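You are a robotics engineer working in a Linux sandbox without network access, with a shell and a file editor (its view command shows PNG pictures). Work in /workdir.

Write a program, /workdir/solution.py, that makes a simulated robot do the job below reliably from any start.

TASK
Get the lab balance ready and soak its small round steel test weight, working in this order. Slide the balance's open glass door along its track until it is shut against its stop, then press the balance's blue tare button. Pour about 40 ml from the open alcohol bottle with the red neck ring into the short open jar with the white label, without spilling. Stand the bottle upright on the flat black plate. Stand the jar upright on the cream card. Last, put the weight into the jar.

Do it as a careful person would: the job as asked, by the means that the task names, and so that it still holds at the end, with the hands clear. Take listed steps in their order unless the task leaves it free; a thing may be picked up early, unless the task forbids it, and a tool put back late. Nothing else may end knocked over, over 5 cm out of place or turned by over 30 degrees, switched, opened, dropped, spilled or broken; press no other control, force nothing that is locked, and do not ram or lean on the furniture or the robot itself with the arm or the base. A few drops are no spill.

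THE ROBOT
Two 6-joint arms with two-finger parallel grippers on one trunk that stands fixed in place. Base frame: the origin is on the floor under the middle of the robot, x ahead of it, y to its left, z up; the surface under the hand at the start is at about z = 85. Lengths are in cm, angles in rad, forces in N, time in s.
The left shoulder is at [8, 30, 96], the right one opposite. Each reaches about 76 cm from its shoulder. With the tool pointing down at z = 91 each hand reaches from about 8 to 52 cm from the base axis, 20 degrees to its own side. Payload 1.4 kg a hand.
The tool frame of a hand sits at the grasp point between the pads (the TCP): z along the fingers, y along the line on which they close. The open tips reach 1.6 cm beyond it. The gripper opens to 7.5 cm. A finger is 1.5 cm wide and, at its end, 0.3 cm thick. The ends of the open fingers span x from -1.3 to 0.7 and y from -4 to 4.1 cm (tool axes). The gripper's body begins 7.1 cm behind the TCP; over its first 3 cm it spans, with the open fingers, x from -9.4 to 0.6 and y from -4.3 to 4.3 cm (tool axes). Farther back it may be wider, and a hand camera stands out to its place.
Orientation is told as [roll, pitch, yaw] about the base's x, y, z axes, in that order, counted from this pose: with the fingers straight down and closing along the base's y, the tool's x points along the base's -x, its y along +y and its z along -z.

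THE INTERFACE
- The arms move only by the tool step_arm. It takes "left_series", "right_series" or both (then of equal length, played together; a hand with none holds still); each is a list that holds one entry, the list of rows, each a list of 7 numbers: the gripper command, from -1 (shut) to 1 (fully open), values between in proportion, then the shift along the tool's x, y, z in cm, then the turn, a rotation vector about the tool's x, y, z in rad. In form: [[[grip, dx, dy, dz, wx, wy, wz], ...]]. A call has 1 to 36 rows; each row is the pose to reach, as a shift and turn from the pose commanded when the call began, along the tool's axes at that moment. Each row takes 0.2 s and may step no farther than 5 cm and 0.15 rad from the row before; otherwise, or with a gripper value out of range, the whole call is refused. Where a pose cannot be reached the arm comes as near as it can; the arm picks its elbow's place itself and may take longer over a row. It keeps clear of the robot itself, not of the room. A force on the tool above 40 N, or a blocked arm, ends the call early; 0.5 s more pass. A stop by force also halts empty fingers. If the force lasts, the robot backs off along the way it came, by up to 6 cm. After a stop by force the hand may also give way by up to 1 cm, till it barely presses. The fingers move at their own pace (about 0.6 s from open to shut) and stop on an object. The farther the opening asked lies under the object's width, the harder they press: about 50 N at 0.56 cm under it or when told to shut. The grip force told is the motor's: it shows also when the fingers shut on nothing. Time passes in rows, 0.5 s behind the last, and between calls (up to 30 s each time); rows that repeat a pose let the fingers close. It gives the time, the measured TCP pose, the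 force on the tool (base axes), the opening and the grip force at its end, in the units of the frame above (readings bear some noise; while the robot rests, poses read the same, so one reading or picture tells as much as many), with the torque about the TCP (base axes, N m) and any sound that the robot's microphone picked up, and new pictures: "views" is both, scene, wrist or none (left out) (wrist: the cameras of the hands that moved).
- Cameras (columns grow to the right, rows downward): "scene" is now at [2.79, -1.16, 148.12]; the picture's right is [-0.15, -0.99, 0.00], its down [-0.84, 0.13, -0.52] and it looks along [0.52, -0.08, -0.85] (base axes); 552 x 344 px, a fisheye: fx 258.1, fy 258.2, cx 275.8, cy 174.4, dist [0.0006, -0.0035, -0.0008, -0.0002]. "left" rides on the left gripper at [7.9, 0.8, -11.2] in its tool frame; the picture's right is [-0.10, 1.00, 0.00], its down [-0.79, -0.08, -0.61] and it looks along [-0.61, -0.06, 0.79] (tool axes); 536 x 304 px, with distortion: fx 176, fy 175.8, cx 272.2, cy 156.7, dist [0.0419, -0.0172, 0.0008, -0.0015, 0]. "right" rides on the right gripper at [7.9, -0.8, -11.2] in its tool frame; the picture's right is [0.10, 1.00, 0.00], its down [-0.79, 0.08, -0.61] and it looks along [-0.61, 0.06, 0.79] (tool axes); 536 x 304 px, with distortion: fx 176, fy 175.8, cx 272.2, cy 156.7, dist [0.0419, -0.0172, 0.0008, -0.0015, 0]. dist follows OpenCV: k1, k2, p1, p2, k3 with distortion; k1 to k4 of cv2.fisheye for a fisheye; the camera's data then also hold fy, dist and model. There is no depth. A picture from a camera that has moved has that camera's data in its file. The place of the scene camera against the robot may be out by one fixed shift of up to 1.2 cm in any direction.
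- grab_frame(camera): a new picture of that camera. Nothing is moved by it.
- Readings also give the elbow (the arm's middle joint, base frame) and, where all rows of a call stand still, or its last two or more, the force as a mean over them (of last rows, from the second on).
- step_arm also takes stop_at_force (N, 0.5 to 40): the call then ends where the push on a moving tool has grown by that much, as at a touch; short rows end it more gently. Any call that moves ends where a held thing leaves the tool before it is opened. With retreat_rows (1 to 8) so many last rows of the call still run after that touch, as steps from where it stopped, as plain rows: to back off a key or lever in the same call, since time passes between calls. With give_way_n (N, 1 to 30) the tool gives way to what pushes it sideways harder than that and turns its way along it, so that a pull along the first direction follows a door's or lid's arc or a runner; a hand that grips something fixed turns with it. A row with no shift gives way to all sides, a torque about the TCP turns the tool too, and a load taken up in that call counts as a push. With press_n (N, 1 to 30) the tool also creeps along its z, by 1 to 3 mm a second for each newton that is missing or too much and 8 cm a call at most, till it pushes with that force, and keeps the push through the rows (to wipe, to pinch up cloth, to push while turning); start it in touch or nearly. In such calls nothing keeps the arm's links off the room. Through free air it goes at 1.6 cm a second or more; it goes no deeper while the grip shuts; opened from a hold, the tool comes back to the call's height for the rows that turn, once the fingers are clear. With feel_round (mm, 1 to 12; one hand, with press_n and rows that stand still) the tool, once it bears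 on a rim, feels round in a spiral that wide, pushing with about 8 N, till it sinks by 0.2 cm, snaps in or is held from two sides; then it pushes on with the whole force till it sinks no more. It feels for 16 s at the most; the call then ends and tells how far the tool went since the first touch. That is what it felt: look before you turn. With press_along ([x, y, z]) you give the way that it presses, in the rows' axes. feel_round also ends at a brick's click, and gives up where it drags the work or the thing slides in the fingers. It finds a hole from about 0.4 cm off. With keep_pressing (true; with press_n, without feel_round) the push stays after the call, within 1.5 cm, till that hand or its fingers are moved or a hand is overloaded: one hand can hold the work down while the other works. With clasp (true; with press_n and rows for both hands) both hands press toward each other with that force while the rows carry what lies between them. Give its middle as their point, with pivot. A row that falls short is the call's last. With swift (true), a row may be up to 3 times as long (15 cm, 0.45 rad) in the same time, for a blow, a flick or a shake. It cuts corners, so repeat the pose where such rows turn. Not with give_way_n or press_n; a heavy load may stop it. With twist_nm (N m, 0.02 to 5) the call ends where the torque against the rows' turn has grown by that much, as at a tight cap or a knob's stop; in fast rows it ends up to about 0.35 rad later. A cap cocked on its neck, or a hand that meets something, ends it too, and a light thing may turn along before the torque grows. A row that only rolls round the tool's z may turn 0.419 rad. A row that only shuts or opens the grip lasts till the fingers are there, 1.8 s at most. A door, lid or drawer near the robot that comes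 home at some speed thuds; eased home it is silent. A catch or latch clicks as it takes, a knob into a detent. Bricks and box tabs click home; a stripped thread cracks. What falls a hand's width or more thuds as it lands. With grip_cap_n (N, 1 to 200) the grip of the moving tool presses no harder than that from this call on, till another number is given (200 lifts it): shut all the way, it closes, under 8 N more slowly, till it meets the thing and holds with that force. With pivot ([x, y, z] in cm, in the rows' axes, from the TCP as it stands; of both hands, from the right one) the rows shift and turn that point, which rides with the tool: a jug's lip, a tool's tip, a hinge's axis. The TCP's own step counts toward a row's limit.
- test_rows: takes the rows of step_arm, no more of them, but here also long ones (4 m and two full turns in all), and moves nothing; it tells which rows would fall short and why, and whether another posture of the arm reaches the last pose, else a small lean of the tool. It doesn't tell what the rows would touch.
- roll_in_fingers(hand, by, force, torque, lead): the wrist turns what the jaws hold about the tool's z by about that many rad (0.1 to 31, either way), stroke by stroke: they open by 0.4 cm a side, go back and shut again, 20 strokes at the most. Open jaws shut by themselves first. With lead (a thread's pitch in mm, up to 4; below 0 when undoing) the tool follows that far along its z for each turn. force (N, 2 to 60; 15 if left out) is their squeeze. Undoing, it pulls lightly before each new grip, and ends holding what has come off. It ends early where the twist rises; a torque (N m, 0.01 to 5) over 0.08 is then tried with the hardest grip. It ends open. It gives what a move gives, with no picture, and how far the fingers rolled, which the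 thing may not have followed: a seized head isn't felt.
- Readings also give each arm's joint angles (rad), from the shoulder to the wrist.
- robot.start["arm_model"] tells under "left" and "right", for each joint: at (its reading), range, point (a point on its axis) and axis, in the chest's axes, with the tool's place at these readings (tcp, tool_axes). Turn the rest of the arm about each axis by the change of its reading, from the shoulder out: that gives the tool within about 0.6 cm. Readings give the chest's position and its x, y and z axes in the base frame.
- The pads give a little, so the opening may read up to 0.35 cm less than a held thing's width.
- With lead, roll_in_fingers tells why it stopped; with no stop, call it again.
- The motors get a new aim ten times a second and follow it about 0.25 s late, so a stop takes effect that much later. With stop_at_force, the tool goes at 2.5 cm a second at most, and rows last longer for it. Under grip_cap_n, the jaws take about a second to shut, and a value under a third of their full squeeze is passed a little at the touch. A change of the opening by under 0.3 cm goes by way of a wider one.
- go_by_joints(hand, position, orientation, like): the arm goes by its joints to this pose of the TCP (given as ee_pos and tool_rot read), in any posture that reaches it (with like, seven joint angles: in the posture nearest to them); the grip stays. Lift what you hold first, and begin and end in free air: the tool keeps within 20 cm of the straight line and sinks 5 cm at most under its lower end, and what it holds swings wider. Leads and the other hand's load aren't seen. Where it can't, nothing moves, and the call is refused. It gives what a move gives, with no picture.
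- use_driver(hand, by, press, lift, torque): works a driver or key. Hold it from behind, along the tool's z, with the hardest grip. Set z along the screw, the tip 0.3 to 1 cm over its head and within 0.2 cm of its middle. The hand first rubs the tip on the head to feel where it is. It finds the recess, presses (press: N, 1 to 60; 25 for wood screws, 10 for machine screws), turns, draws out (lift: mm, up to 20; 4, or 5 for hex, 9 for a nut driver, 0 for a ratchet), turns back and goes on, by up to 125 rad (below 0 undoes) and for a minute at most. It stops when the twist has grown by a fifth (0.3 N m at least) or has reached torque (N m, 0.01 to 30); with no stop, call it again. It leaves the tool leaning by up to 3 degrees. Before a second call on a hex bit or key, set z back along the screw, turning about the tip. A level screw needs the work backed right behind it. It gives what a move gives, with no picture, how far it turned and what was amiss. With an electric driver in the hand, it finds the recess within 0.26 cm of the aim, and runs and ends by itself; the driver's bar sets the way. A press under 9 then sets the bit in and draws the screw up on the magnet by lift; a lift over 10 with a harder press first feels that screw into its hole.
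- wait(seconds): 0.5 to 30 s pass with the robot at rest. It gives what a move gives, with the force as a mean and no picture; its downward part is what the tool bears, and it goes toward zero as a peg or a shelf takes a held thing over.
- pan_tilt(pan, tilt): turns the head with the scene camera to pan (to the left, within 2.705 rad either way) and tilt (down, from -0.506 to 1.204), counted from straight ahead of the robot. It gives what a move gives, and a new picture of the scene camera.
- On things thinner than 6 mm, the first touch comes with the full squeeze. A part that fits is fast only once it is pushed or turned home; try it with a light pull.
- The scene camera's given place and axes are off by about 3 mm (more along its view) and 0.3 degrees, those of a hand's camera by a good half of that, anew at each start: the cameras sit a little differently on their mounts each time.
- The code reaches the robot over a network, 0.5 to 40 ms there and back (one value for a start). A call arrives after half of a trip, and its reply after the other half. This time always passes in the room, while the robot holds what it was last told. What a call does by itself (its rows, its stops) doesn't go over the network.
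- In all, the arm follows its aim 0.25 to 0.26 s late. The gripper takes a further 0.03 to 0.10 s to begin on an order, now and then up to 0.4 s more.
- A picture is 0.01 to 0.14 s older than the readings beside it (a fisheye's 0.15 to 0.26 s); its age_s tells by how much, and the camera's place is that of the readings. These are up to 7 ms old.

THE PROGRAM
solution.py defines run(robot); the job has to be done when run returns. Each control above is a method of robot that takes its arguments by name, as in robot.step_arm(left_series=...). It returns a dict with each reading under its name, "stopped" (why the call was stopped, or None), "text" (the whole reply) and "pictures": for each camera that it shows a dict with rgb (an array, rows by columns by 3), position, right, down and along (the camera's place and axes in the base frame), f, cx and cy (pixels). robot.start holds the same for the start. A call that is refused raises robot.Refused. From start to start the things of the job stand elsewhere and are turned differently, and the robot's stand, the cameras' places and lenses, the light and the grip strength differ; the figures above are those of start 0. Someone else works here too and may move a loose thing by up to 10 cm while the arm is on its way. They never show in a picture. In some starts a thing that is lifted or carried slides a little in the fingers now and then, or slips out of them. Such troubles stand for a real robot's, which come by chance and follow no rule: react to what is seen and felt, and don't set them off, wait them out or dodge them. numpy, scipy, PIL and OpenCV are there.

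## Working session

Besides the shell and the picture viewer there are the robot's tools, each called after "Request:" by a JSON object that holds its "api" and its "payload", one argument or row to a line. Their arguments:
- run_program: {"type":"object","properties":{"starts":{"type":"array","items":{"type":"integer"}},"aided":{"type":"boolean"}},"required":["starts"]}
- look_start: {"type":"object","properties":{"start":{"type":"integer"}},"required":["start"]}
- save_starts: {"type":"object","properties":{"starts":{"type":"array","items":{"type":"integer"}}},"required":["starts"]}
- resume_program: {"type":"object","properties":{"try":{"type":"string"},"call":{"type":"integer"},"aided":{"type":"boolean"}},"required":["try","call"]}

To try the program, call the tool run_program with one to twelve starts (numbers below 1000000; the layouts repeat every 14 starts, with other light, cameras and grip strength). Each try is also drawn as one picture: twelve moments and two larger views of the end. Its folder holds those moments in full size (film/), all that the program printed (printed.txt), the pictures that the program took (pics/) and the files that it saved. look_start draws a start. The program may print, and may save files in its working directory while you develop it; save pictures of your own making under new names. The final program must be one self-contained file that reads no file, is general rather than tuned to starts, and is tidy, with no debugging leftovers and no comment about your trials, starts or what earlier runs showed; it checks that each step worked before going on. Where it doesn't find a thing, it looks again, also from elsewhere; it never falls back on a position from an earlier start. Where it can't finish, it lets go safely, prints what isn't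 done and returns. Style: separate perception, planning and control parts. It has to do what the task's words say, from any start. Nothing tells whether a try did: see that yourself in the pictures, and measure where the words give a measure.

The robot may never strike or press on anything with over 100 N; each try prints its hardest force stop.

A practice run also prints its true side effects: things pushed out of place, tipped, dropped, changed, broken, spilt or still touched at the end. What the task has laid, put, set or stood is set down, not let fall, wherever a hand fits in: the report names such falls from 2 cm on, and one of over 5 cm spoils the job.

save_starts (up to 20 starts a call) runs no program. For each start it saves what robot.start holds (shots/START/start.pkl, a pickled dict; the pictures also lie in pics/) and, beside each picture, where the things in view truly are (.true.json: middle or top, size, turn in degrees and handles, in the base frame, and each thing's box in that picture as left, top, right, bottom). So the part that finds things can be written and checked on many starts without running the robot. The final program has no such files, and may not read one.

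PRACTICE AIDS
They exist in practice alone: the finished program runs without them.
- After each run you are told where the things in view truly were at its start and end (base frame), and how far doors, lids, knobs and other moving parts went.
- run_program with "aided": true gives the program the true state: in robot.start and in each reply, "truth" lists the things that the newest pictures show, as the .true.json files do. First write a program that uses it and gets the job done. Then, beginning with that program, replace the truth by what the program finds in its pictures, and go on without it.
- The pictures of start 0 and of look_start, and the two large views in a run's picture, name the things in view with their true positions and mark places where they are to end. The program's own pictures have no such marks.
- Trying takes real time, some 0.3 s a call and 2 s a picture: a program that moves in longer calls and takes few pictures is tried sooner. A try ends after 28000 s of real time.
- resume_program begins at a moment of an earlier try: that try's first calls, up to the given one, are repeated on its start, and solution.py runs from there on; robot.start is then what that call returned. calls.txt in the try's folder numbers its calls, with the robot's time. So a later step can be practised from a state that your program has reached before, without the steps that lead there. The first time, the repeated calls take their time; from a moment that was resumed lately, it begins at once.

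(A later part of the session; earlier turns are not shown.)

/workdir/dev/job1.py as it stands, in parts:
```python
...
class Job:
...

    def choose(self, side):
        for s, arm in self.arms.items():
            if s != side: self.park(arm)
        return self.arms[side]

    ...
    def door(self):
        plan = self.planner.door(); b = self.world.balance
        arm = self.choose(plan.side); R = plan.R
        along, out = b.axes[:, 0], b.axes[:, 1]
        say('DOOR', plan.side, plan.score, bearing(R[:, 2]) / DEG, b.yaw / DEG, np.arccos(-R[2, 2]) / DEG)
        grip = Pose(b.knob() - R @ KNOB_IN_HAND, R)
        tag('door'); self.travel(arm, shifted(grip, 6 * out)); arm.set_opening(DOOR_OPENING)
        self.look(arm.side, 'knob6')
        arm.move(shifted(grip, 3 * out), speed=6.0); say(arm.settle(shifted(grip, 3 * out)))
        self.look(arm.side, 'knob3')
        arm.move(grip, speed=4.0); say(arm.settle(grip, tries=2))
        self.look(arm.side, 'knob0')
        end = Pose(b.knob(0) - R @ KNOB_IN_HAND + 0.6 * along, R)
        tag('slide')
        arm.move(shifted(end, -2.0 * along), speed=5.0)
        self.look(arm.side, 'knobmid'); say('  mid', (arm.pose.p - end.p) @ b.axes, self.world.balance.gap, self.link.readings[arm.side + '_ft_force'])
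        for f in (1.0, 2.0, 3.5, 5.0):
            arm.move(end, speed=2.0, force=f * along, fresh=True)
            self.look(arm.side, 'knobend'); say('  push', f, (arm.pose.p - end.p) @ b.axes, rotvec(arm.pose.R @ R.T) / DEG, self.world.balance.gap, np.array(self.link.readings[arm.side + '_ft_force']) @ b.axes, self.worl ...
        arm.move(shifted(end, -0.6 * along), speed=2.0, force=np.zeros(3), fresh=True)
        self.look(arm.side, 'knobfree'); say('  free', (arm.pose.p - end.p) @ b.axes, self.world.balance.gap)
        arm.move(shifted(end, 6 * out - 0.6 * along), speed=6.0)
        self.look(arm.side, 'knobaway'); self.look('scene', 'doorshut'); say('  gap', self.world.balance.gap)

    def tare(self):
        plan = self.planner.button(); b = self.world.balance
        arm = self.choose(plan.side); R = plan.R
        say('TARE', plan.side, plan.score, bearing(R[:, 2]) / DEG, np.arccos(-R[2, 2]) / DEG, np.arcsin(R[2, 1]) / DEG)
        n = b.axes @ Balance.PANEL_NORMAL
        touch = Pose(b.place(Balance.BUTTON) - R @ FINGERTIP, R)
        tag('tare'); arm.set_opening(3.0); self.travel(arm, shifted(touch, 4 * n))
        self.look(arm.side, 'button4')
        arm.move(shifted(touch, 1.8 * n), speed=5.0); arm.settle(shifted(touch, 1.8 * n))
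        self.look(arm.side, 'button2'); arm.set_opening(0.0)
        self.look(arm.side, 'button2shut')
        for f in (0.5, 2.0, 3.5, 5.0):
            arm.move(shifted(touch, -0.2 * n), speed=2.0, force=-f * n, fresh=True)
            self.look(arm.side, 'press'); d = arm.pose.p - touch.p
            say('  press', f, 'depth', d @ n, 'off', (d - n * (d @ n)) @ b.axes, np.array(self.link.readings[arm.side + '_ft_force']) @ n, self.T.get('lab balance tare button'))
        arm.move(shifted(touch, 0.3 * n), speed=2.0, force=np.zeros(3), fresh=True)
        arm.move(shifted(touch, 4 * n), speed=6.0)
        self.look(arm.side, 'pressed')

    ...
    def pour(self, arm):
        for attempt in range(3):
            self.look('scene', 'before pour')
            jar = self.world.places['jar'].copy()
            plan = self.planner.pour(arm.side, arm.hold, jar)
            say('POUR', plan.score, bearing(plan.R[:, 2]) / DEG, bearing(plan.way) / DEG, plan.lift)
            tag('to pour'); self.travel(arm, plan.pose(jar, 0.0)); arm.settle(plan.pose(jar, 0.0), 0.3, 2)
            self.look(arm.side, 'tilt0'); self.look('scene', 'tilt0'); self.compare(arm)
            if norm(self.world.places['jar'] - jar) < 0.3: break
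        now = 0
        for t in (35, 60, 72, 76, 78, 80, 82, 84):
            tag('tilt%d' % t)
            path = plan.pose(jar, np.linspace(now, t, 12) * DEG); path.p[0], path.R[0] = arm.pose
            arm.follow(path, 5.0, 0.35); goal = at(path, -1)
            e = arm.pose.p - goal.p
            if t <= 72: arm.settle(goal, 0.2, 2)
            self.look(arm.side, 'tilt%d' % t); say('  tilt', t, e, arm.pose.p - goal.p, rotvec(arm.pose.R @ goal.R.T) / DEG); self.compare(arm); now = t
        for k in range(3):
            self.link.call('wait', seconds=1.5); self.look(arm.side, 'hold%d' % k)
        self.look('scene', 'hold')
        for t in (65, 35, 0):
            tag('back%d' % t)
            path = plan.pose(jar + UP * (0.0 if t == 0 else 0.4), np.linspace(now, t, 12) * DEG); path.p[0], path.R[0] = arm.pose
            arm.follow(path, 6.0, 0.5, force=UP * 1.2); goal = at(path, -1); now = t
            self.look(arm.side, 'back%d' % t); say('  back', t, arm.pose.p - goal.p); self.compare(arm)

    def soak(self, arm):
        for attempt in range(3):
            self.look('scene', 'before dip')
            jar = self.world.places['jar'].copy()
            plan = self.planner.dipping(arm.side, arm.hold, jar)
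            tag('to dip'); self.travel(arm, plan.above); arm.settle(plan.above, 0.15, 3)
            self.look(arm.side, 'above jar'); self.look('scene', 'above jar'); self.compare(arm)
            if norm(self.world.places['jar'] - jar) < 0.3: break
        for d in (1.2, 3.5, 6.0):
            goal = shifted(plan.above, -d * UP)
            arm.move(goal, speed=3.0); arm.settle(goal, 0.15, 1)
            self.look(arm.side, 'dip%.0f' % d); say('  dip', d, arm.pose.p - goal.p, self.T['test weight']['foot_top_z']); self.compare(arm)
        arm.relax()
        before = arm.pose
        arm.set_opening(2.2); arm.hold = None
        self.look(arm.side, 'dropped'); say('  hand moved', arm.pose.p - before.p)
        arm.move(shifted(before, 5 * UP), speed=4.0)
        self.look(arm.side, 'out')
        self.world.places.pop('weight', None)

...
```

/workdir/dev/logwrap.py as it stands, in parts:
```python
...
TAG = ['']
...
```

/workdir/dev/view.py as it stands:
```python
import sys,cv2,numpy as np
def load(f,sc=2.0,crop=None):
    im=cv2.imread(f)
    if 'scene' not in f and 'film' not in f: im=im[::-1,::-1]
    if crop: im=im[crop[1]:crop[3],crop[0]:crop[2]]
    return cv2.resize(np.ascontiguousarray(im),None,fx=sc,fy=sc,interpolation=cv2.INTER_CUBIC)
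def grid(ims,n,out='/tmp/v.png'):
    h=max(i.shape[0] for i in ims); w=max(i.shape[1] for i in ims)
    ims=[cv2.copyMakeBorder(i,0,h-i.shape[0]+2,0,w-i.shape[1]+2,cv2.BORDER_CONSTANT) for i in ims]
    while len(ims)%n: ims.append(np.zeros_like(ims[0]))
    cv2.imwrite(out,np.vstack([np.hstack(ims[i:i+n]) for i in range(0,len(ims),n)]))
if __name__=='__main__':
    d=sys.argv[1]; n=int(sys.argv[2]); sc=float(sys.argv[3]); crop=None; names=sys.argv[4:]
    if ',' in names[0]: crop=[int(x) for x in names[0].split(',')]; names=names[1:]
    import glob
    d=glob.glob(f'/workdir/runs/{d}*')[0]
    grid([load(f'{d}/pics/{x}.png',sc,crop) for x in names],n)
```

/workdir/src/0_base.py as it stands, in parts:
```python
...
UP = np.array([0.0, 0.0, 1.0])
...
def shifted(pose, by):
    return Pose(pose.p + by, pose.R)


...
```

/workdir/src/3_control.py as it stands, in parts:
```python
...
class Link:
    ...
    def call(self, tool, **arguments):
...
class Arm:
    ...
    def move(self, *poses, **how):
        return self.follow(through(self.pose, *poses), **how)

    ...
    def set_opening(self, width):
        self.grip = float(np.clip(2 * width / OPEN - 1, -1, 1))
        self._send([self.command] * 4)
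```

View /workdir/runs/008_start0/film.png

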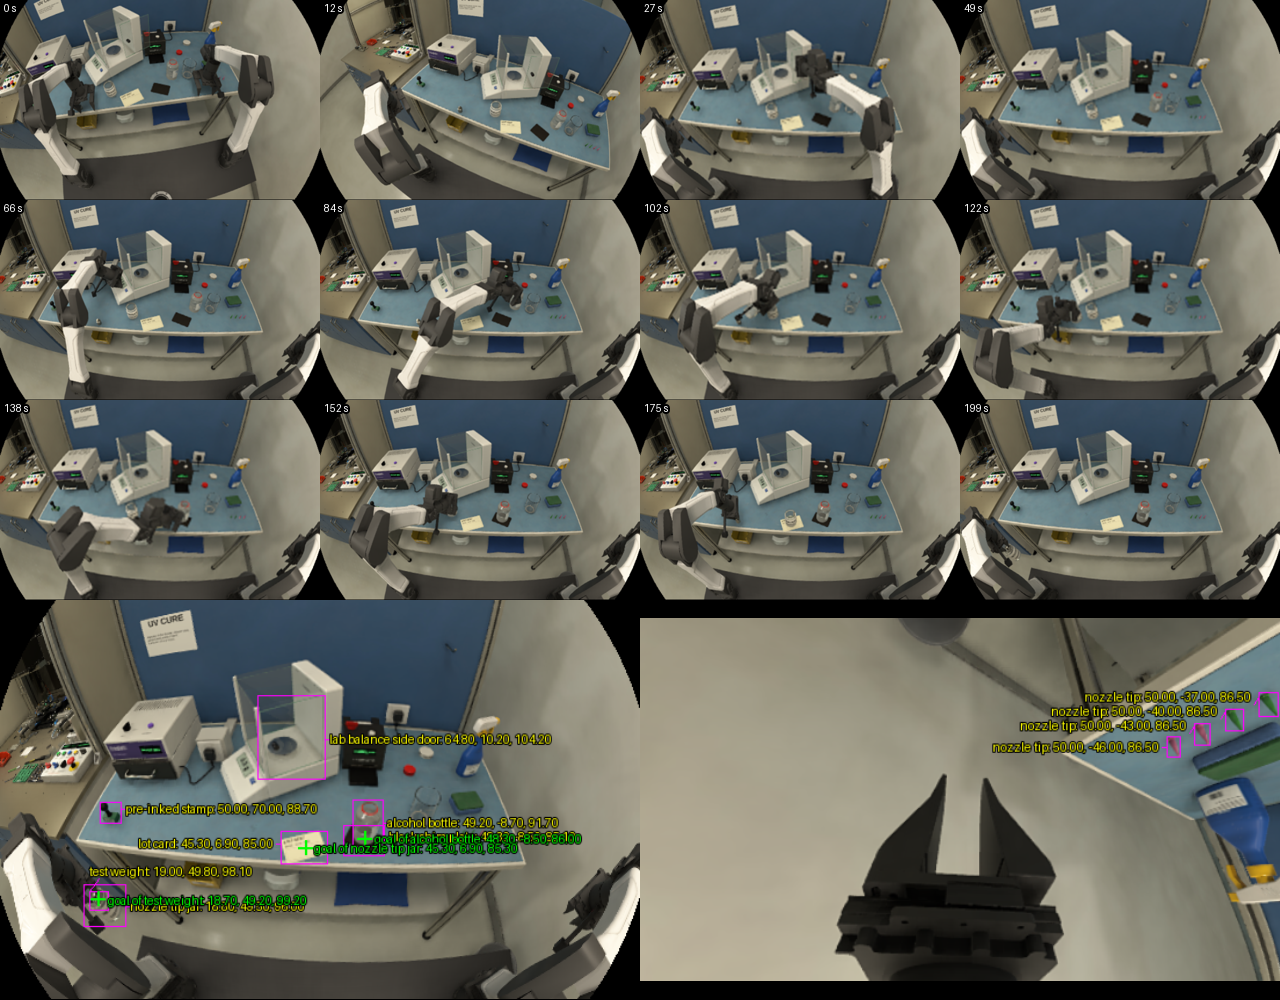

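```bash
cd /workdir/dev; cat > L.py <<'E'
import sys,glob,pickle,cv2,numpy as np
from view import grid
def loadlog(n):
    d=glob.glob(f'/workdir/runs/{n}*')[0]
    L=pickle.load(open(d+'/log.pkl','rb'))
    last=None
    for i,(t,r,a) in enumerate(L):
        if 'left_ee_pos' in r: last=r
        r['_readings']=last if last is not r else None
        for p in (r.get('pictures') or {}).values():
            if p.get('rgb') is None: p['rgb']=cv2.imdecode(p['png'],1)
    return L
def pics(L,tags=None,cams=None):
    for i,(t,r,a) in enumerate(L):
        for k,p in (r.get('pictures') or {}).items():
            if (tags is None or t in tags) and (cams is None or k in cams): yield i,t,k,p,r
def img(p,k,sc=1.0,crop=None,label=None):
    im=p['rgb'][...,::-1]
    if k!='scene': im=im[::-1,::-1]
    if crop: im=im[crop[1]:crop[3],crop[0]:crop[2]]
    im=cv2.resize(np.ascontiguousarray(im),None,fx=sc,fy=sc,interpolation=cv2.INTER_CUBIC)
    if label: cv2.putText(im,label,(4,14),0,.5,(0,255,255),1,cv2.LINE_AA)
    return im
if __name__=='__main__':
    runs=sys.argv[1].split(','); n=int(sys.argv[2]); sc=float(sys.argv[3]); rest=sys.argv[4:]; crop=None; cams=('left','right')
    if rest[0][0].isdigit(): crop=[int(x) for x in rest[0].split(',')]; rest=rest[1:]
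    if rest[0]=='scene': cams=('scene',); rest=rest[1:]
    ims=[]
    for run in runs:
        L=loadlog(run); ims+=[img(p,k,sc,crop,f'{run} {i} {t}') for i,t,k,p,r in pics(L,rest,cams)]
    grid(ims,n)
E
python3 L.py 008 3 1.0 knob6 knob3 knob0 knobmid knobfree knobaway button4 button2 button2shut press
```

```text
(no output)
```

View /tmp/v.png

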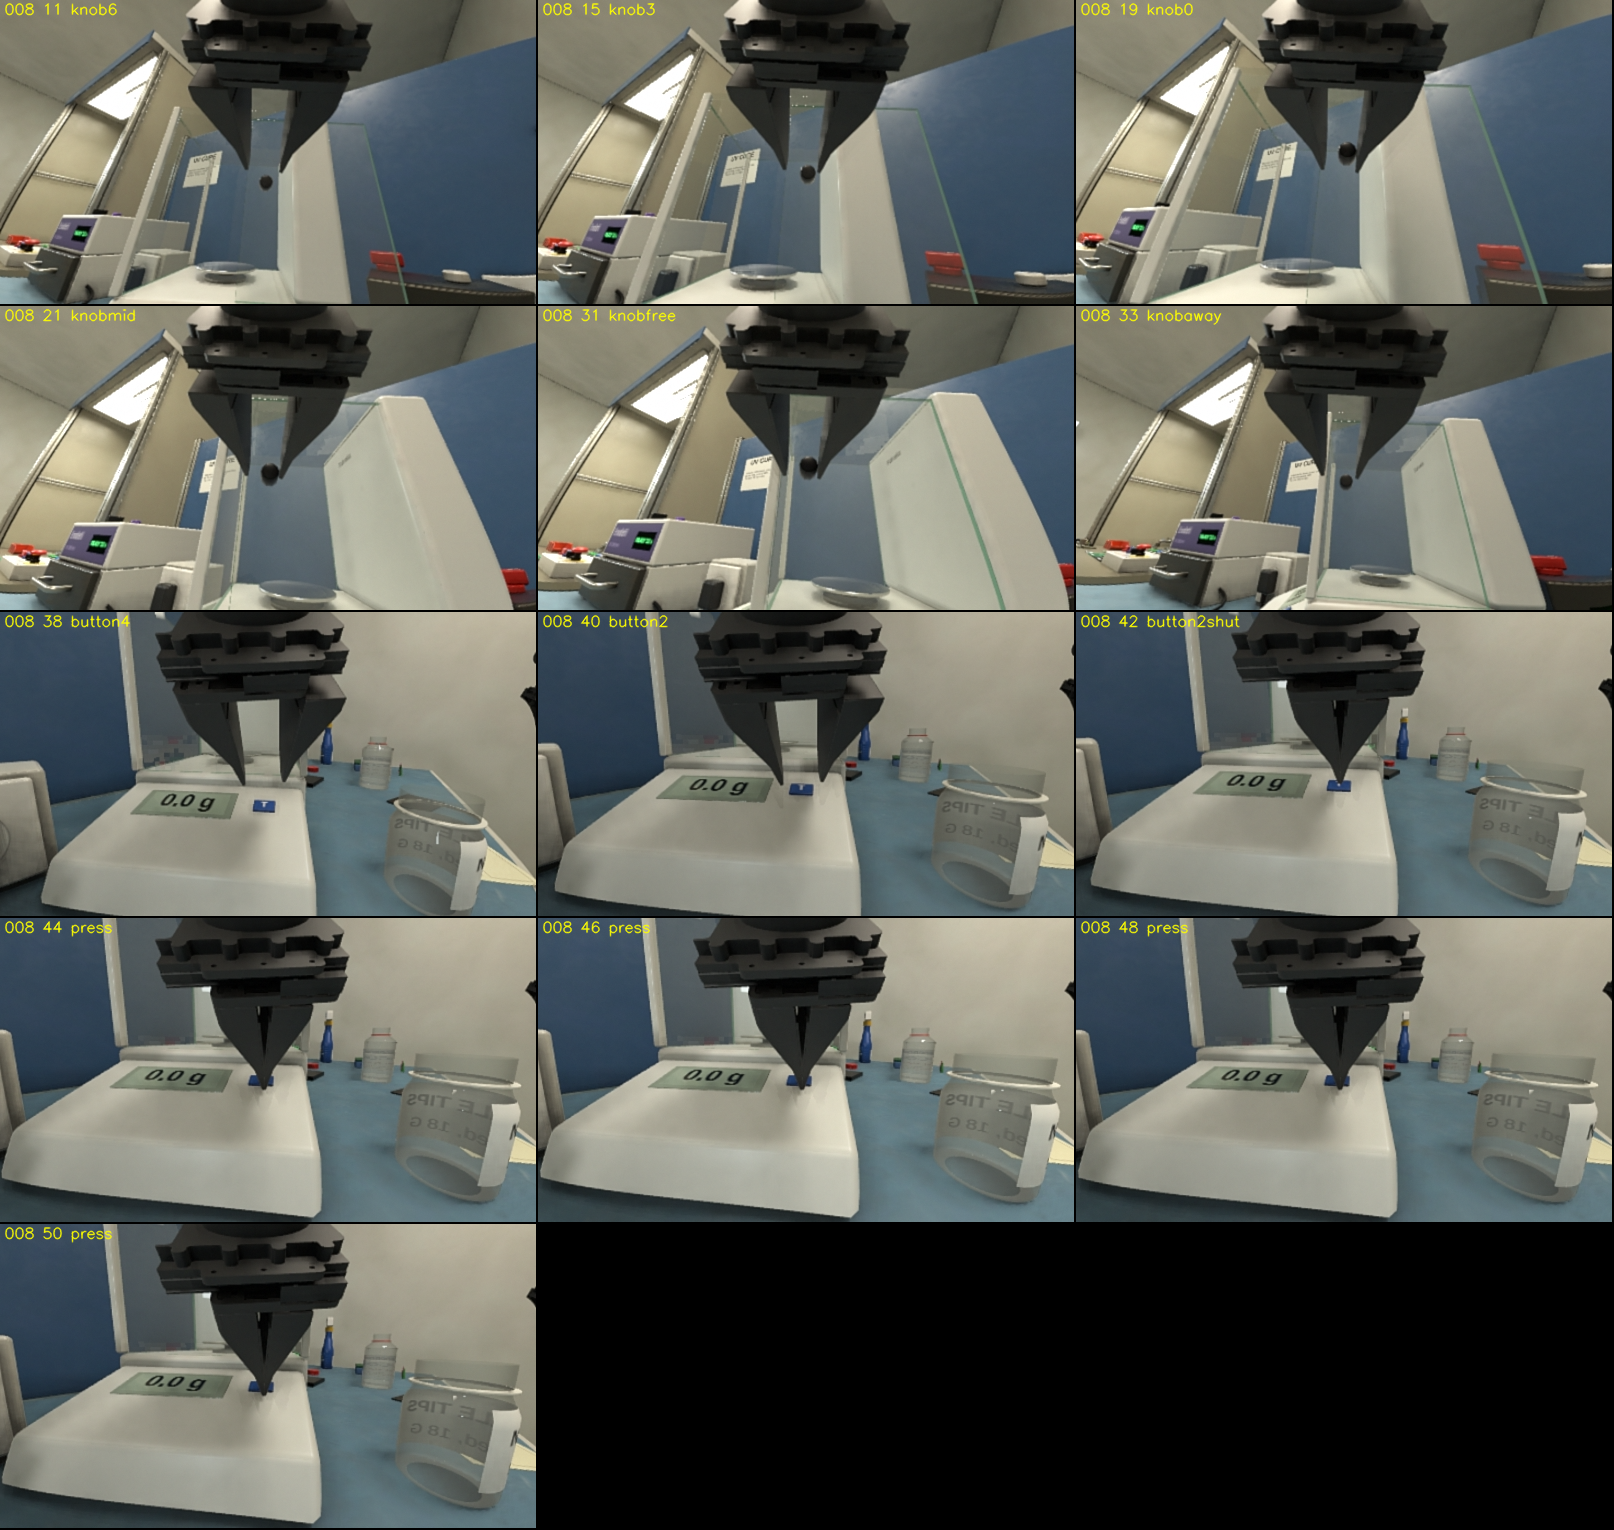

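```bash
cd /workdir/dev; python3 L.py 008 3 1.0 "bottle near" "bottle mid" "bottle at" "bottle held" tilt0 tilt35 tilt60 tilt72 tilt80 tilt84 hold0 hold2 back65 back35 back0
```

```text
(no output)
```

View /tmp/v.png

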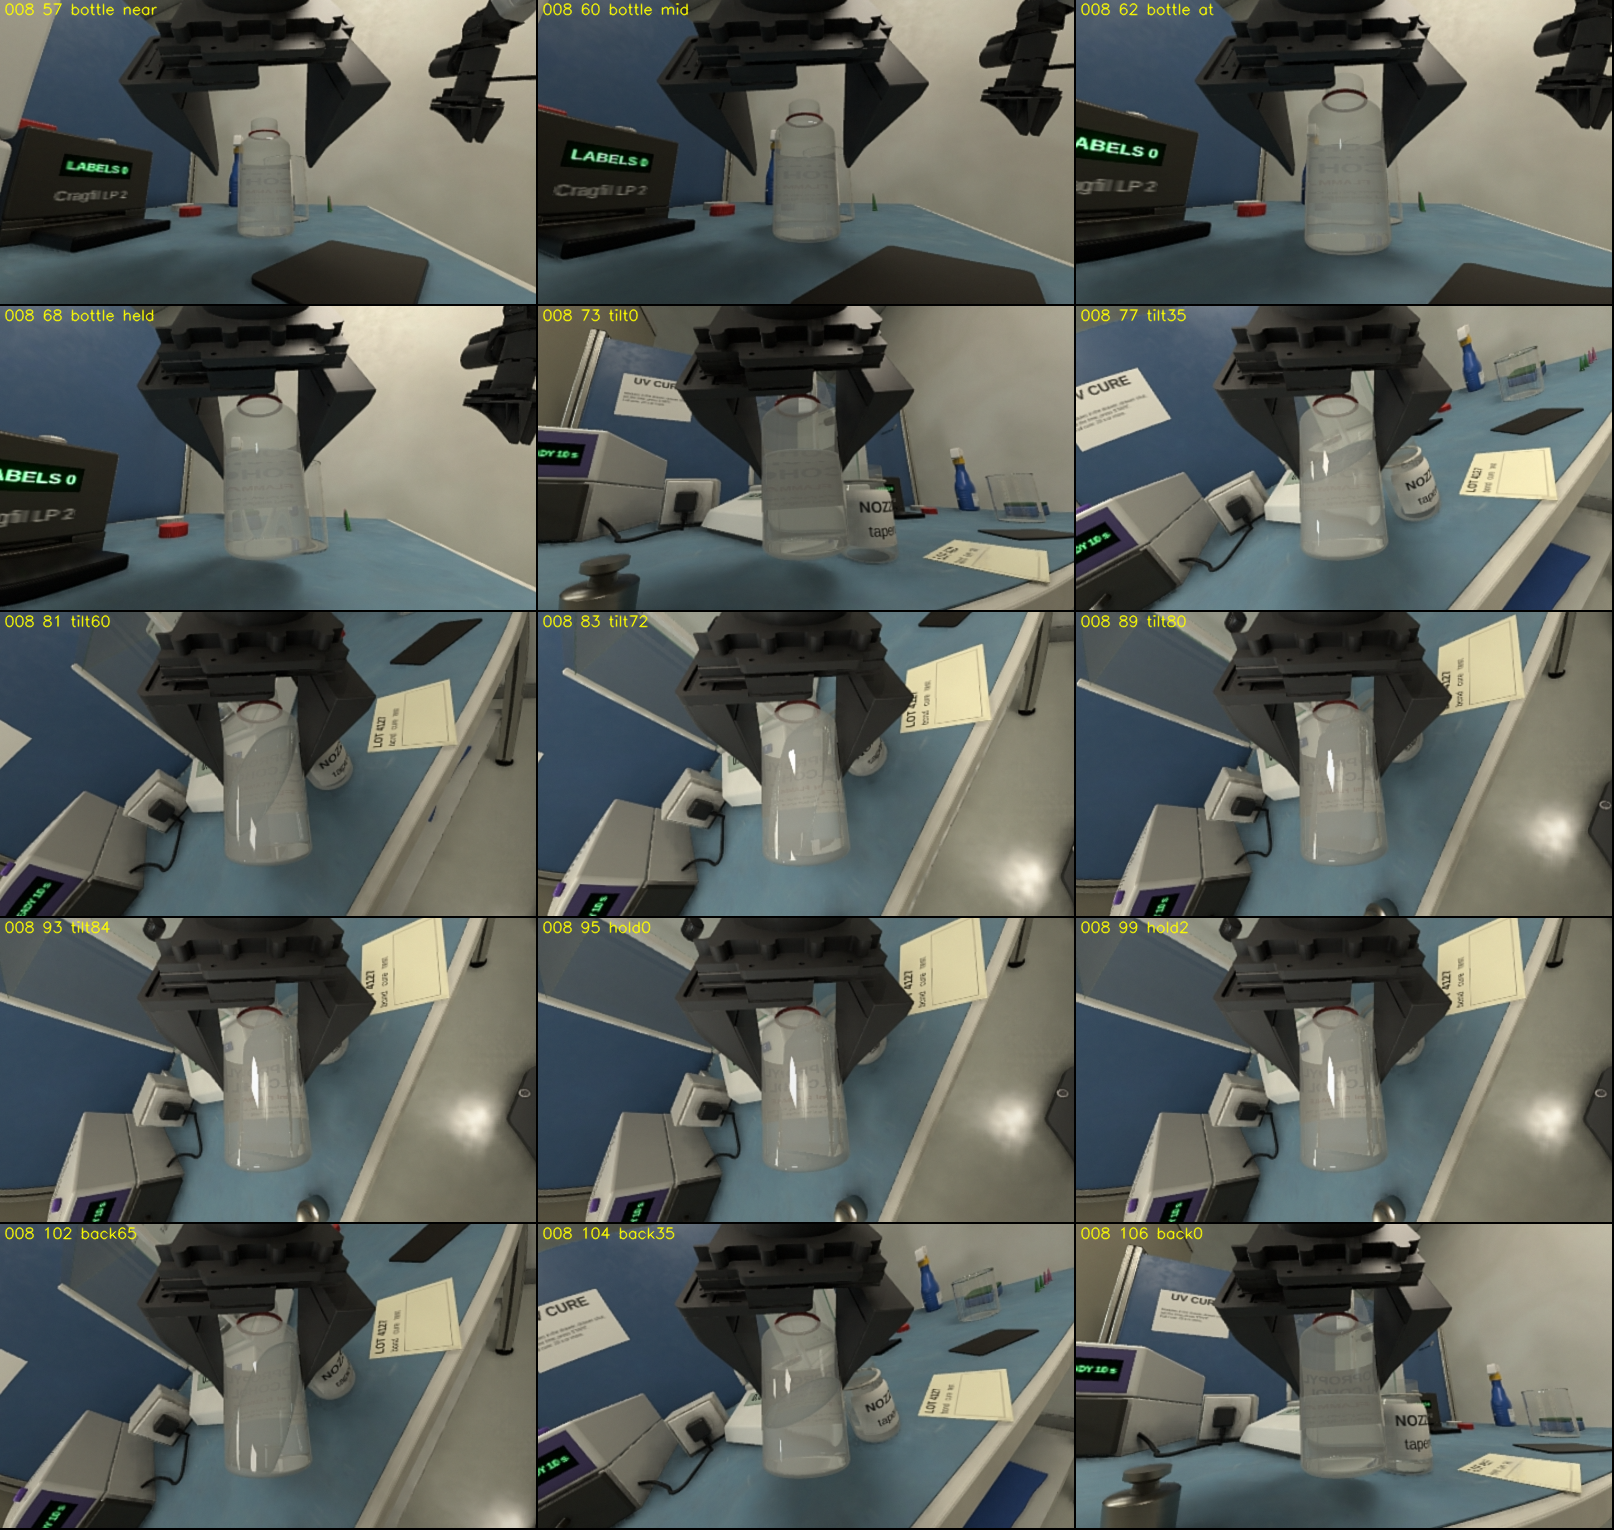

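```bash
cd /workdir/dev; python3 L.py 008 3 1.0 "above plate" "left plate" "jar near" "jar mid" "jar at" "jar held" "above card" "left card" "weight near" "weight mid" "weight at" "weight held" "above jar" dip1 dip6
```

```text
(no output)
```

View /tmp/v.png

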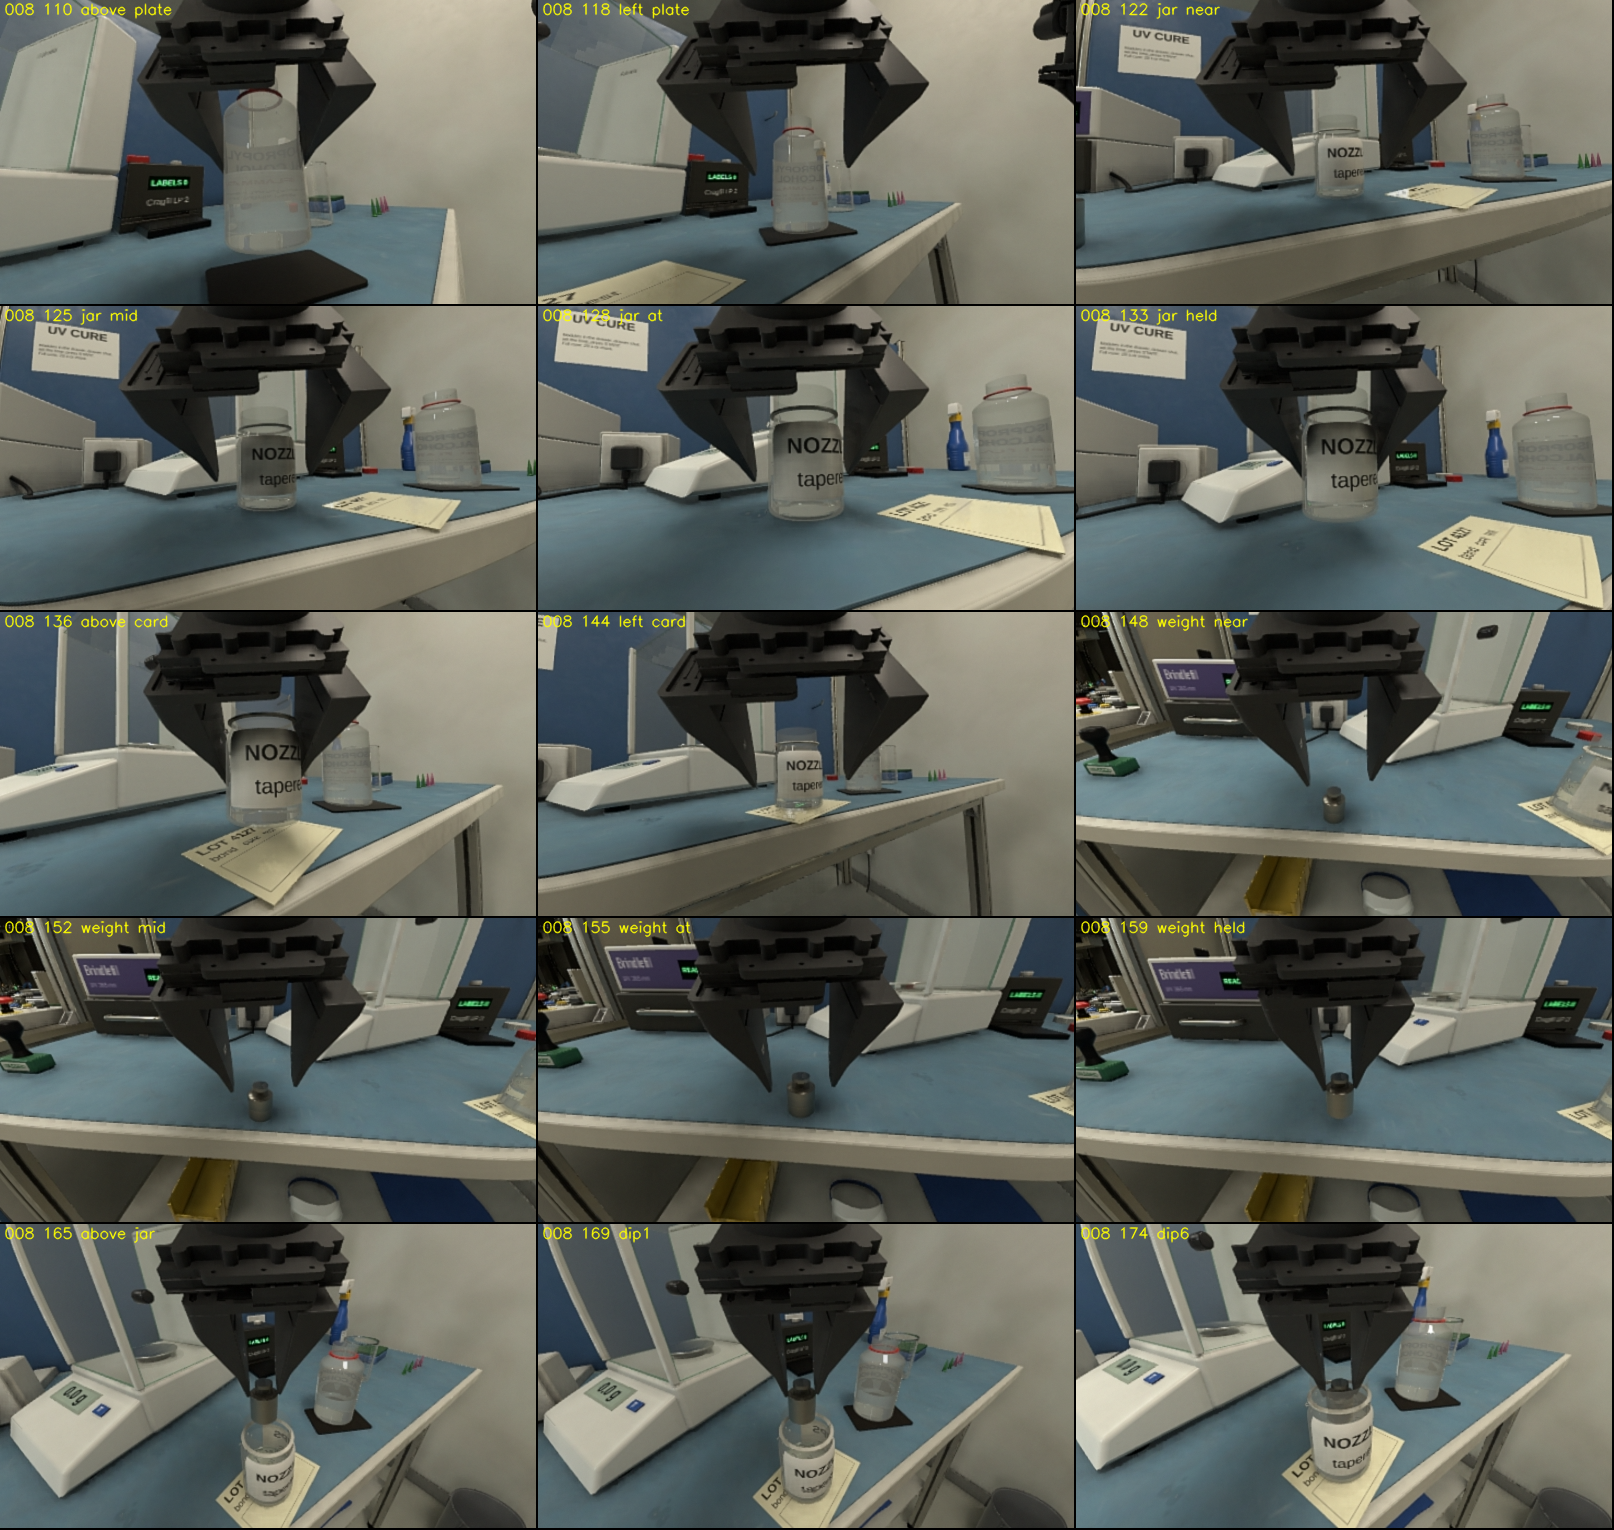

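```bash
cd /workdir; python3 - <<'E'
s=open('dev/job1.py').read()
s=s.replace("for f in (1.0, 2.0, 3.5, 5.0):\n            arm.move(end, speed=2.0,","for f in (1.0, 3.0):\n            arm.move(end, speed=1.0,")
s=s.replace("for f in (0.5, 2.0, 3.5, 5.0):","for f in (0.5, 3.0):")
s=s.replace("arm.set_opening(2.2); arm.hold = None","arm.move(shifted(before, 0.8 * UP), speed=3.0); arm.set_opening(arm.opening + 0.6); arm.hold = None")
s=s.replace("for d in (1.2, 3.5, 6.0):","for d in (1.2, 3.5, 5.5):")
s=s.replace("for t in (35, 60, 72, 76, 78, 80, 82, 84):","for t in (20, 35, 50, 60, 72, 78, 84):")
s=s.replace("for k in range(3):\n            self.link.call('wait', seconds=1.5)","for k in range(2):\n            self.link.call('wait', seconds=2.5)")
s=s.replace("    def choose(self, side):\n","    def choose(self, side):\n        t = TAG[0]\n")
open('dev/job1.py','w').write(s)
E
cat src/0_base.py src/2a_model.py src/2b_plan.py src/3_control.py dev/job1.py dev/logwrap.py > solution.py; python3 -c "import solution"
```

```text
(no output)
```

Request:
{"api": "run_program", "payload": {
  "starts": [1,2,3,4,5,6,7,8,9,11,12,13],
  "aided": true
}}

```text
start 1: the program ran to its end; ended at 201 s after 177 calls; force stops 0; side effects: none; picture: runs/009_start1/film.png
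truly, at the start (base frame, cm): lab balance side door middle [75.1, -4.1, 104.2], slid to 10.8 (shut 0.0, open 10.8); alcohol bottle middle [66.4, -15.8, 91.4], turned 99.0 degrees; nozzle tip jar middle [58.0, 14.0, 89.4], turned -90.0 degrees; black shim plate middle [51.9, -16.8, 85.1], turned -112.0 degrees; lot card middle [48.7, 9.3, 85.0], turned -80.0 degrees; test weight middle [50.7, 29.8, 86.8], turned -45.0 degrees; lab beaker middle [61.0, -30.0, 89.7], turned -90.0 degrees; nozzle tip middle [55.0, -48.0, 86.5], turned -90.0 degrees; nozzle tip middle [55.0, -51.0, 86.5], turned -90.0 degrees; sponge middle [66.0, -46.0, 86.6]; curing box cord middle [75.8, 39.4, 85.8]; pre-inked stamp middle [55.0, 65.0, 88.7], turned -90.0 degrees; curing box plug middle [80.8, 35.0, 90.2], turned -90.0 degrees; lid middle [80.0, -30.0, 85.8], turned -90.0 degrees; balance pan middle [78.6, 10.2, 94.3], turned -150.0 degrees
truly, at the end (base frame, cm): lab balance side door middle [69.7, 5.2, 104.2], slid to 0.0 (shut 0.0, open 10.8); lab balance tare button middle [67.4, 17.6, 91.1], slid to -0.0 (shut 0.0, open 0.2); alcohol bottle middle [52.6, -16.2, 91.7], turned 91.0 degrees; nozzle tip jar middle [48.7, 10.2, 89.4], turned -83.0 degrees; black shim plate middle [52.0, -16.8, 85.1], turned -112.0 degrees; lot card middle [48.7, 9.3, 85.0], turned -80.0 degrees; nozzle tip middle [55.0, -51.0, 86.5], turned -90.0 degrees; nozzle tip middle [55.0, -48.0, 86.5], turned -90.0 degrees; nozzle tip middle [55.0, -45.0, 86.5], turned -90.0 degrees; nozzle tip middle [55.0, -42.0, 86.5], turned -90.0 degrees; pre-inked stamp middle [55.0, 65.0, 88.7], turned -90.0 degrees
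truly, parts that move: lab balance side door slides from 0 (shut) to 108 (open) mm: 108 at the start, -0 to 108 on the way, 0 at the end; white print button slides from 0 (shut) to 4 (open) mm: -0 at the start, -0 to -0 on the way, -0 at the end; printer power switch turns from 0 (shut) to 90 (open) degrees: 90 at the start, 90 to 90 on the way, 90 at the end; lab balance tare button slides from 0 (shut) to 2 (open) mm: -0 at the start, -0 to 0.8 on the way, -0 at the end; curing box drawer slides from 0 (shut) to 160 (open) mm: 0 at the start, 0 to 0 on the way, 0 at the end; purple start button slides from 0 (shut) to 4 (open) mm: -0 at the start, -0 to -0 on the way, -0 at the end
92 t 109.2
  tilt 84 [-0.05 -0.09 -0.2 ] [-0.05 -0.09 -0.2 ] [-0.27  0.13 -0.03]
   true-read [-1.15  1.2  -0.22] tilt 83 83.92 open 5.92 t 110.6
  back 65 [ 0.1   0.03 -0.46]
   true-read [-0.94  0.96 -0.43] tilt 64 65.36 open 5.92 t 118.4
  back 35 [-0.07  0.06  0.  ]
   true-read [-0.81  0.82 -0.64] tilt 34 35.03 open 5.92 t 120.6
  back 0 [0.01 0.01 0.7 ]
   true-read [-0.61  0.41 -0.6 ] tilt 3 0.82 open 5.92 t 122.9
  travel True to plate [ 0.15 -0.09 -0.11] [-0.39 -0.12 -0.13] n 35 zmax 94.91
   true-read [-0.45  0.29 -0.39] tilt 3 0.4 open 5.91 t 129.2
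   true-read [-0.42  0.33 -0.24] tilt 6 2.01 open 5.91 t 132.3
  down [0.39 0.06 0.45] [85.1, 98.6]
  MOVED bottle [ 51.9 -16.8  85.3] [ 52.6 -16.2  85.3] released plate
  hand moved [-0.06 -0.02 -0.34] [-0.11  0.51  0.05]
PICK jar right 5.0 40.24 58.0
  travel True to jar [-0.16  0.16 -0.14] [-0.2   0.23 -0.25] n 32 zmax 97.0
  left 0.09
  MOVED jar [58. 14. 85.] [57.7 14.5 85. ] jar shut
  opening 5.38 hand moved [ 0.05 -0.01  0.02] [ 0.08  0.14 -0.04] 0
  lifted [0.13 0.07 0.23] [ 0.27 -0.22 -0.02]
   true-read [-0.4   0.61 -0.13] tilt 0 0.35 open 5.38 t 150.1
  travel True to card [0.1  0.29 0.37] [ 0.49 -0.48  0.22] n 14 zmax 92.08
   true-read [-0.26  0.49  0.11] tilt 0 0.0 open 5.38 t 154.2
   true-read [-0.27  0.45  0.18] tilt 1 0.92 open 5.38 t 157.3
  down [ 0.07  0.14 -0.08] [85.0, 93.9]
  MOVED jar [48.7  9.3 85. ] [48.5 10.  85. ] released card
  hand moved [-0.03  0.02 -0.03] [0. 0. 0.]
  travel True park [-0.   -0.03  0.12] [-0.31 -0.06 -0.67] n 62 zmax 101.0
PICK weight left 5.0 -0.24 30.0
  travel True to weight [ 0.13  0.01 -0.12] [0.   0.21 0.24] n 35 zmax 101.11
  left 0.07
  MOVED weight [50.7 29.8 85. ] [51.1 29.6 85. ] weight shut
  opening 1.36 hand moved [ 0.43 -0.08  0.36] [-0.05 -1.2  -0.03] 4
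  lifted [-0.08  0.03 -0.14] [-0.2   0.29 -0.12]
   true-read [ 0.3  -0.11  0.04] tilt 5 0.35 open 1.36 t 179.5
  travel True to dip [-0.06 -0.08 -0.02] [-0.05 -0.1   0.  ] n 28 zmax 101.82
   true-read [ 0.36  0.18 -0.08] tilt 4 0.11 open 1.36 t 184.9
  dip 1.2 [-0.09 -0.18  0.18] [94.2, 98.0]
   true-read [ 0.39  0.29 -0.08] tilt 4 0.23 open 1.36 t 187.1
  dip 3.5 [-0.18  0.01 -0.12] [91.5, 95.3]
   true-read [ 0.4   0.27 -0.18] tilt 4 0.45 open 1.36 t 189.8
  dip 5.5 [0.12 0.02 0.03] [89.8, 93.6]
   true-read [ 0.27  0.09 -0.03] tilt 4 0.27 open 1.36 t 191.6
  hand moved [-0.13  0.08  0.96]
  travel True park [-0.18 -0.09  0.29] [ 0.64  0.39 -0.06] n 52 zmax 101.0
calls 177 cpu 9.2

start 2: the program ran to its end; ended at 206 s after 176 calls; force stops 0; side effects: none; picture: runs/009_start2/film.png
truly, at the start (base frame, cm): lab balance side door middle [75.1, -9.1, 104.2], slid to 10.8 (shut 0.0, open 10.8); lab balance tare button middle [67.4, 12.6, 91.1], slid to -0.0 (shut 0.0, open 0.2); alcohol bottle middle [66.1, -24.0, 91.4], turned -95.0 degrees; nozzle tip jar middle [51.5, 14.0, 89.4], turned -101.0 degrees; black shim plate middle [56.1, -25.7, 85.1], turned -171.0 degrees; lot card middle [50.4, -4.1, 85.0], turned 5.0 degrees; test weight middle [53.5, 26.1, 86.8], turned -176.0 degrees; lab beaker middle [61.0, -35.0, 89.7], turned -90.0 degrees; nozzle tip middle [55.0, -50.0, 86.5], turned -90.0 degrees; nozzle tip middle [55.0, -53.0, 86.5], turned -90.0 degrees; nozzle tip middle [55.0, -56.0, 86.5], turned -90.0 degrees; sponge middle [66.0, -51.0, 86.6]; pre-inked stamp middle [55.0, 60.0, 88.7], turned -90.0 degrees; curing box cord middle [75.8, 34.4, 85.8]; curing box plug middle [80.8, 30.0, 90.2], turned -90.0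 degrees; lid middle [80.0, -35.0, 85.8], turned -90.0 degrees
truly, at the end (base frame, cm): lab balance side door middle [69.7, 0.2, 104.2], slid to 0.0 (shut 0.0, open 10.8); lab balance tare button middle [67.4, 12.6, 91.1], slid to -0.0 (shut 0.0, open 0.2); alcohol bottle middle [56.4, -25.7, 91.7], turned -73.0 degrees; nozzle tip jar middle [50.8, -4.2, 89.4], turned -117.0 degrees; black shim plate middle [56.1, -25.7, 85.1], turned -171.0 degrees; lot card middle [50.3, -4.1, 85.0], turned 5.0 degrees; pre-inked stamp middle [55.0, 60.0, 88.7], turned -90.0 degrees; nozzle tip middle [55.0, -50.0, 86.5], turned -90.0 degrees; nozzle tip middle [55.0, -53.0, 86.5], turned -90.0 degrees; nozzle tip middle [55.0, -47.0, 86.5], turned -90.0 degrees
truly, parts that move: lab balance side door slides from 0 (shut) to 108 (open) mm: 108 at the start, -0 to 108 on the way, 0 at the end; lab balance tare button slides from 0 (shut) to 2 (open) mm: -0 at the start, -0 to 1.4 on the way, -0 at the end; white print button slides from 0 (shut) to 4 (open) mm: -0 at the start, -0 to -0 on the way, -0 at the end; printer power switch turns from 0 (shut) to 90 (open) degrees: 90 at the start, 90 to 90 on the way, 90 at the end; curing box drawer slides from 0 (shut) to 160 (open) mm: 0 at the start, 0 to 0 on the way, 0 at the end; curing time dial turns from 0 (shut) to 180 (open) degrees: 0 at the start, 0 to 0 on the way, 0 at the end
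  0.68 -0.54] tilt 70 71.92 open 5.95 t 101.6
  tilt 78 [-0.03 -0.08 -0.1 ] [-0.03 -0.08 -0.1 ] [-0.38  0.17  0.03]
   true-read [-0.81  0.79 -0.37] tilt 76 77.99 open 5.95 t 102.9
  tilt 84 [-0.08  0.01 -0.07] [-0.08  0.01 -0.07] [-0.21  0.47 -0.18]
   true-read [-0.81  0.81 -0.25] tilt 83 84.33 open 5.95 t 104.4
  back 65 [-0.01 -0.08 -0.54]
   true-read [-0.46  0.66 -0.56] tilt 64 65.42 open 5.95 t 112.3
  back 35 [-0.11 -0.11 -0.  ]
   true-read [-0.37  0.55 -0.62] tilt 34 34.86 open 5.95 t 114.4
  back 0 [-0.21 -0.05 -0.08]
   true-read [-0.05  0.29 -0.42] tilt 1 0.12 open 5.95 t 116.8
  travel True to plate [-0.2  -0.11 -0.25] [-0.08  0.4   0.07] n 42 zmax 94.52
   true-read [-0.22  0.11 -0.05] tilt 1 0.07 open 5.95 t 126.5
   true-read [-0.14  0.15  0.15] tilt 2 0.8 open 5.95 t 129.4
  down [ 0.13 -0.05 -0.05] [85.2, 98.3]
  hand moved [-0.04  0.   -0.23] [-0.02  0.23 -0.06]
  travel True park [-0.3   0.27  0.04] [-0.17  0.14 -0.84] n 38 zmax 101.0
PICK jar left 5.0 -19.4 58.0
  travel True to jar [-0.03  0.37 -0.32] [ 0.45  0.34 -0.12] n 44 zmax 101.04
  left 0.09
  opening 5.4 hand moved [ 0.02 -0.08  0.  ] [-0.04 -0.11  0.11] 0
  lifted [ 0.18 -0.18  0.39] [-0.28 -0.51 -0.15]
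   true-read [ 0.02 -0.03 -0.06] tilt 0 0.12 open 5.4 t 153.6
  travel True to card [-0.04 -0.2   0.25] [-0.25 -0.17 -0.35] n 19 zmax 91.85
   true-read [-0.09 -0.21 -0.13] tilt 0 0.13 open 5.4 t 157.9
   true-read [-0.08 -0.19 -0.03] tilt 1 1.26 open 5.4 t 161.2
  down [ 0.27 -0.    0.14] [85.0, 94.0]
  MOVED jar [50.4 -4.1 85. ] [50.7 -4.3 85. ] released card
  hand moved [-0.04  0.04 -0.08] [0.06 0.17 0.07]
PICK weight left 4.8 -4.72 38.0
  travel True to weight [0.03 0.12 0.25] [-0.23 -0.08  0.36] n 24 zmax 92.88
  left 0.1
  opening 1.37 hand moved [ 0.03  0.01 -0.05] [-0.01  0.35  0.08] 1
  lifted [-0.11  0.02 -0.11] [0.31 0.43 0.09]
   true-read [-0.07  0.09 -0.08] tilt 1 0.53 open 1.37 t 179.2
  travel True to dip [-0.09 -0.08 -0.34] [ 0.13  0.91 -0.02] n 36 zmax 101.28
   true-read [ 0.02 -0.02 -0.23] tilt 0 0.52 open 1.37 t 186.9
  dip 1.2 [-0.14 -0.02 -0.01] [94.0, 97.6]
   true-read [ 0.05  0.01 -0.19] tilt 1 0.4 open 1.37 t 189.4
  dip 3.5 [-0.06 -0.01 -0.19] [91.4, 95.1]
   true-read [ 0.06  0.   -0.31] tilt 1 0.11 open 1.37 t 191.9
  dip 5.5 [-0.11  0.    0.01] [89.7, 93.3]
   true-read [ 0.02 -0.01 -0.21] tilt 1 0.29 open 1.37 t 194.4
  hand moved [-0.05  0.2   0.56]
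  travel True park [ 0.18 -0.19  0.02] [ 0.01 -0.13  0.16] n 69 zmax 101.0
calls 176 cpu 9.2

start 3: the program ran to its end; ended at 204 s after 180 calls; force stops 0; side effects: tip jar is still touched; picture: runs/009_start3/film.png
truly, at the start (base frame, cm): lab balance side door middle [70.1, 0.9, 104.2], slid to 10.8 (shut 0.0, open 10.8); alcohol bottle middle [48.9, -6.6, 91.4], turned 63.0 degrees; nozzle tip jar middle [45.5, 17.4, 89.4], turned -99.0 degrees; black shim plate middle [45.4, -20.8, 85.1], turned -138.0 degrees; lot card middle [45.1, 5.7, 85.0], turned 50.0 degrees; test weight middle [43.7, 37.2, 86.8], turned -104.0 degrees; lab beaker middle [56.0, -25.0, 89.7], turned -90.0 degrees; nozzle tip middle [50.0, -43.0, 86.5], turned -90.0 degrees; nozzle tip middle [50.0, -46.0, 86.5], turned -90.0 degrees; sponge middle [61.0, -41.0, 86.6]; curing box cord middle [70.8, 44.4, 85.8]; lid middle [75.0, -25.0, 85.8], turned -90.0 degrees; curing box plug middle [75.8, 40.0, 90.2], turned -90.0 degrees; balance pan middle [73.6, 15.2, 94.3], turned -150.0 degrees; lab balance middle [72.3, 17.5, 100.5], turned -150.0 degrees; degreaser spray bottle middle [77.0, -47.0, 96.2], turned 110.0 degrees
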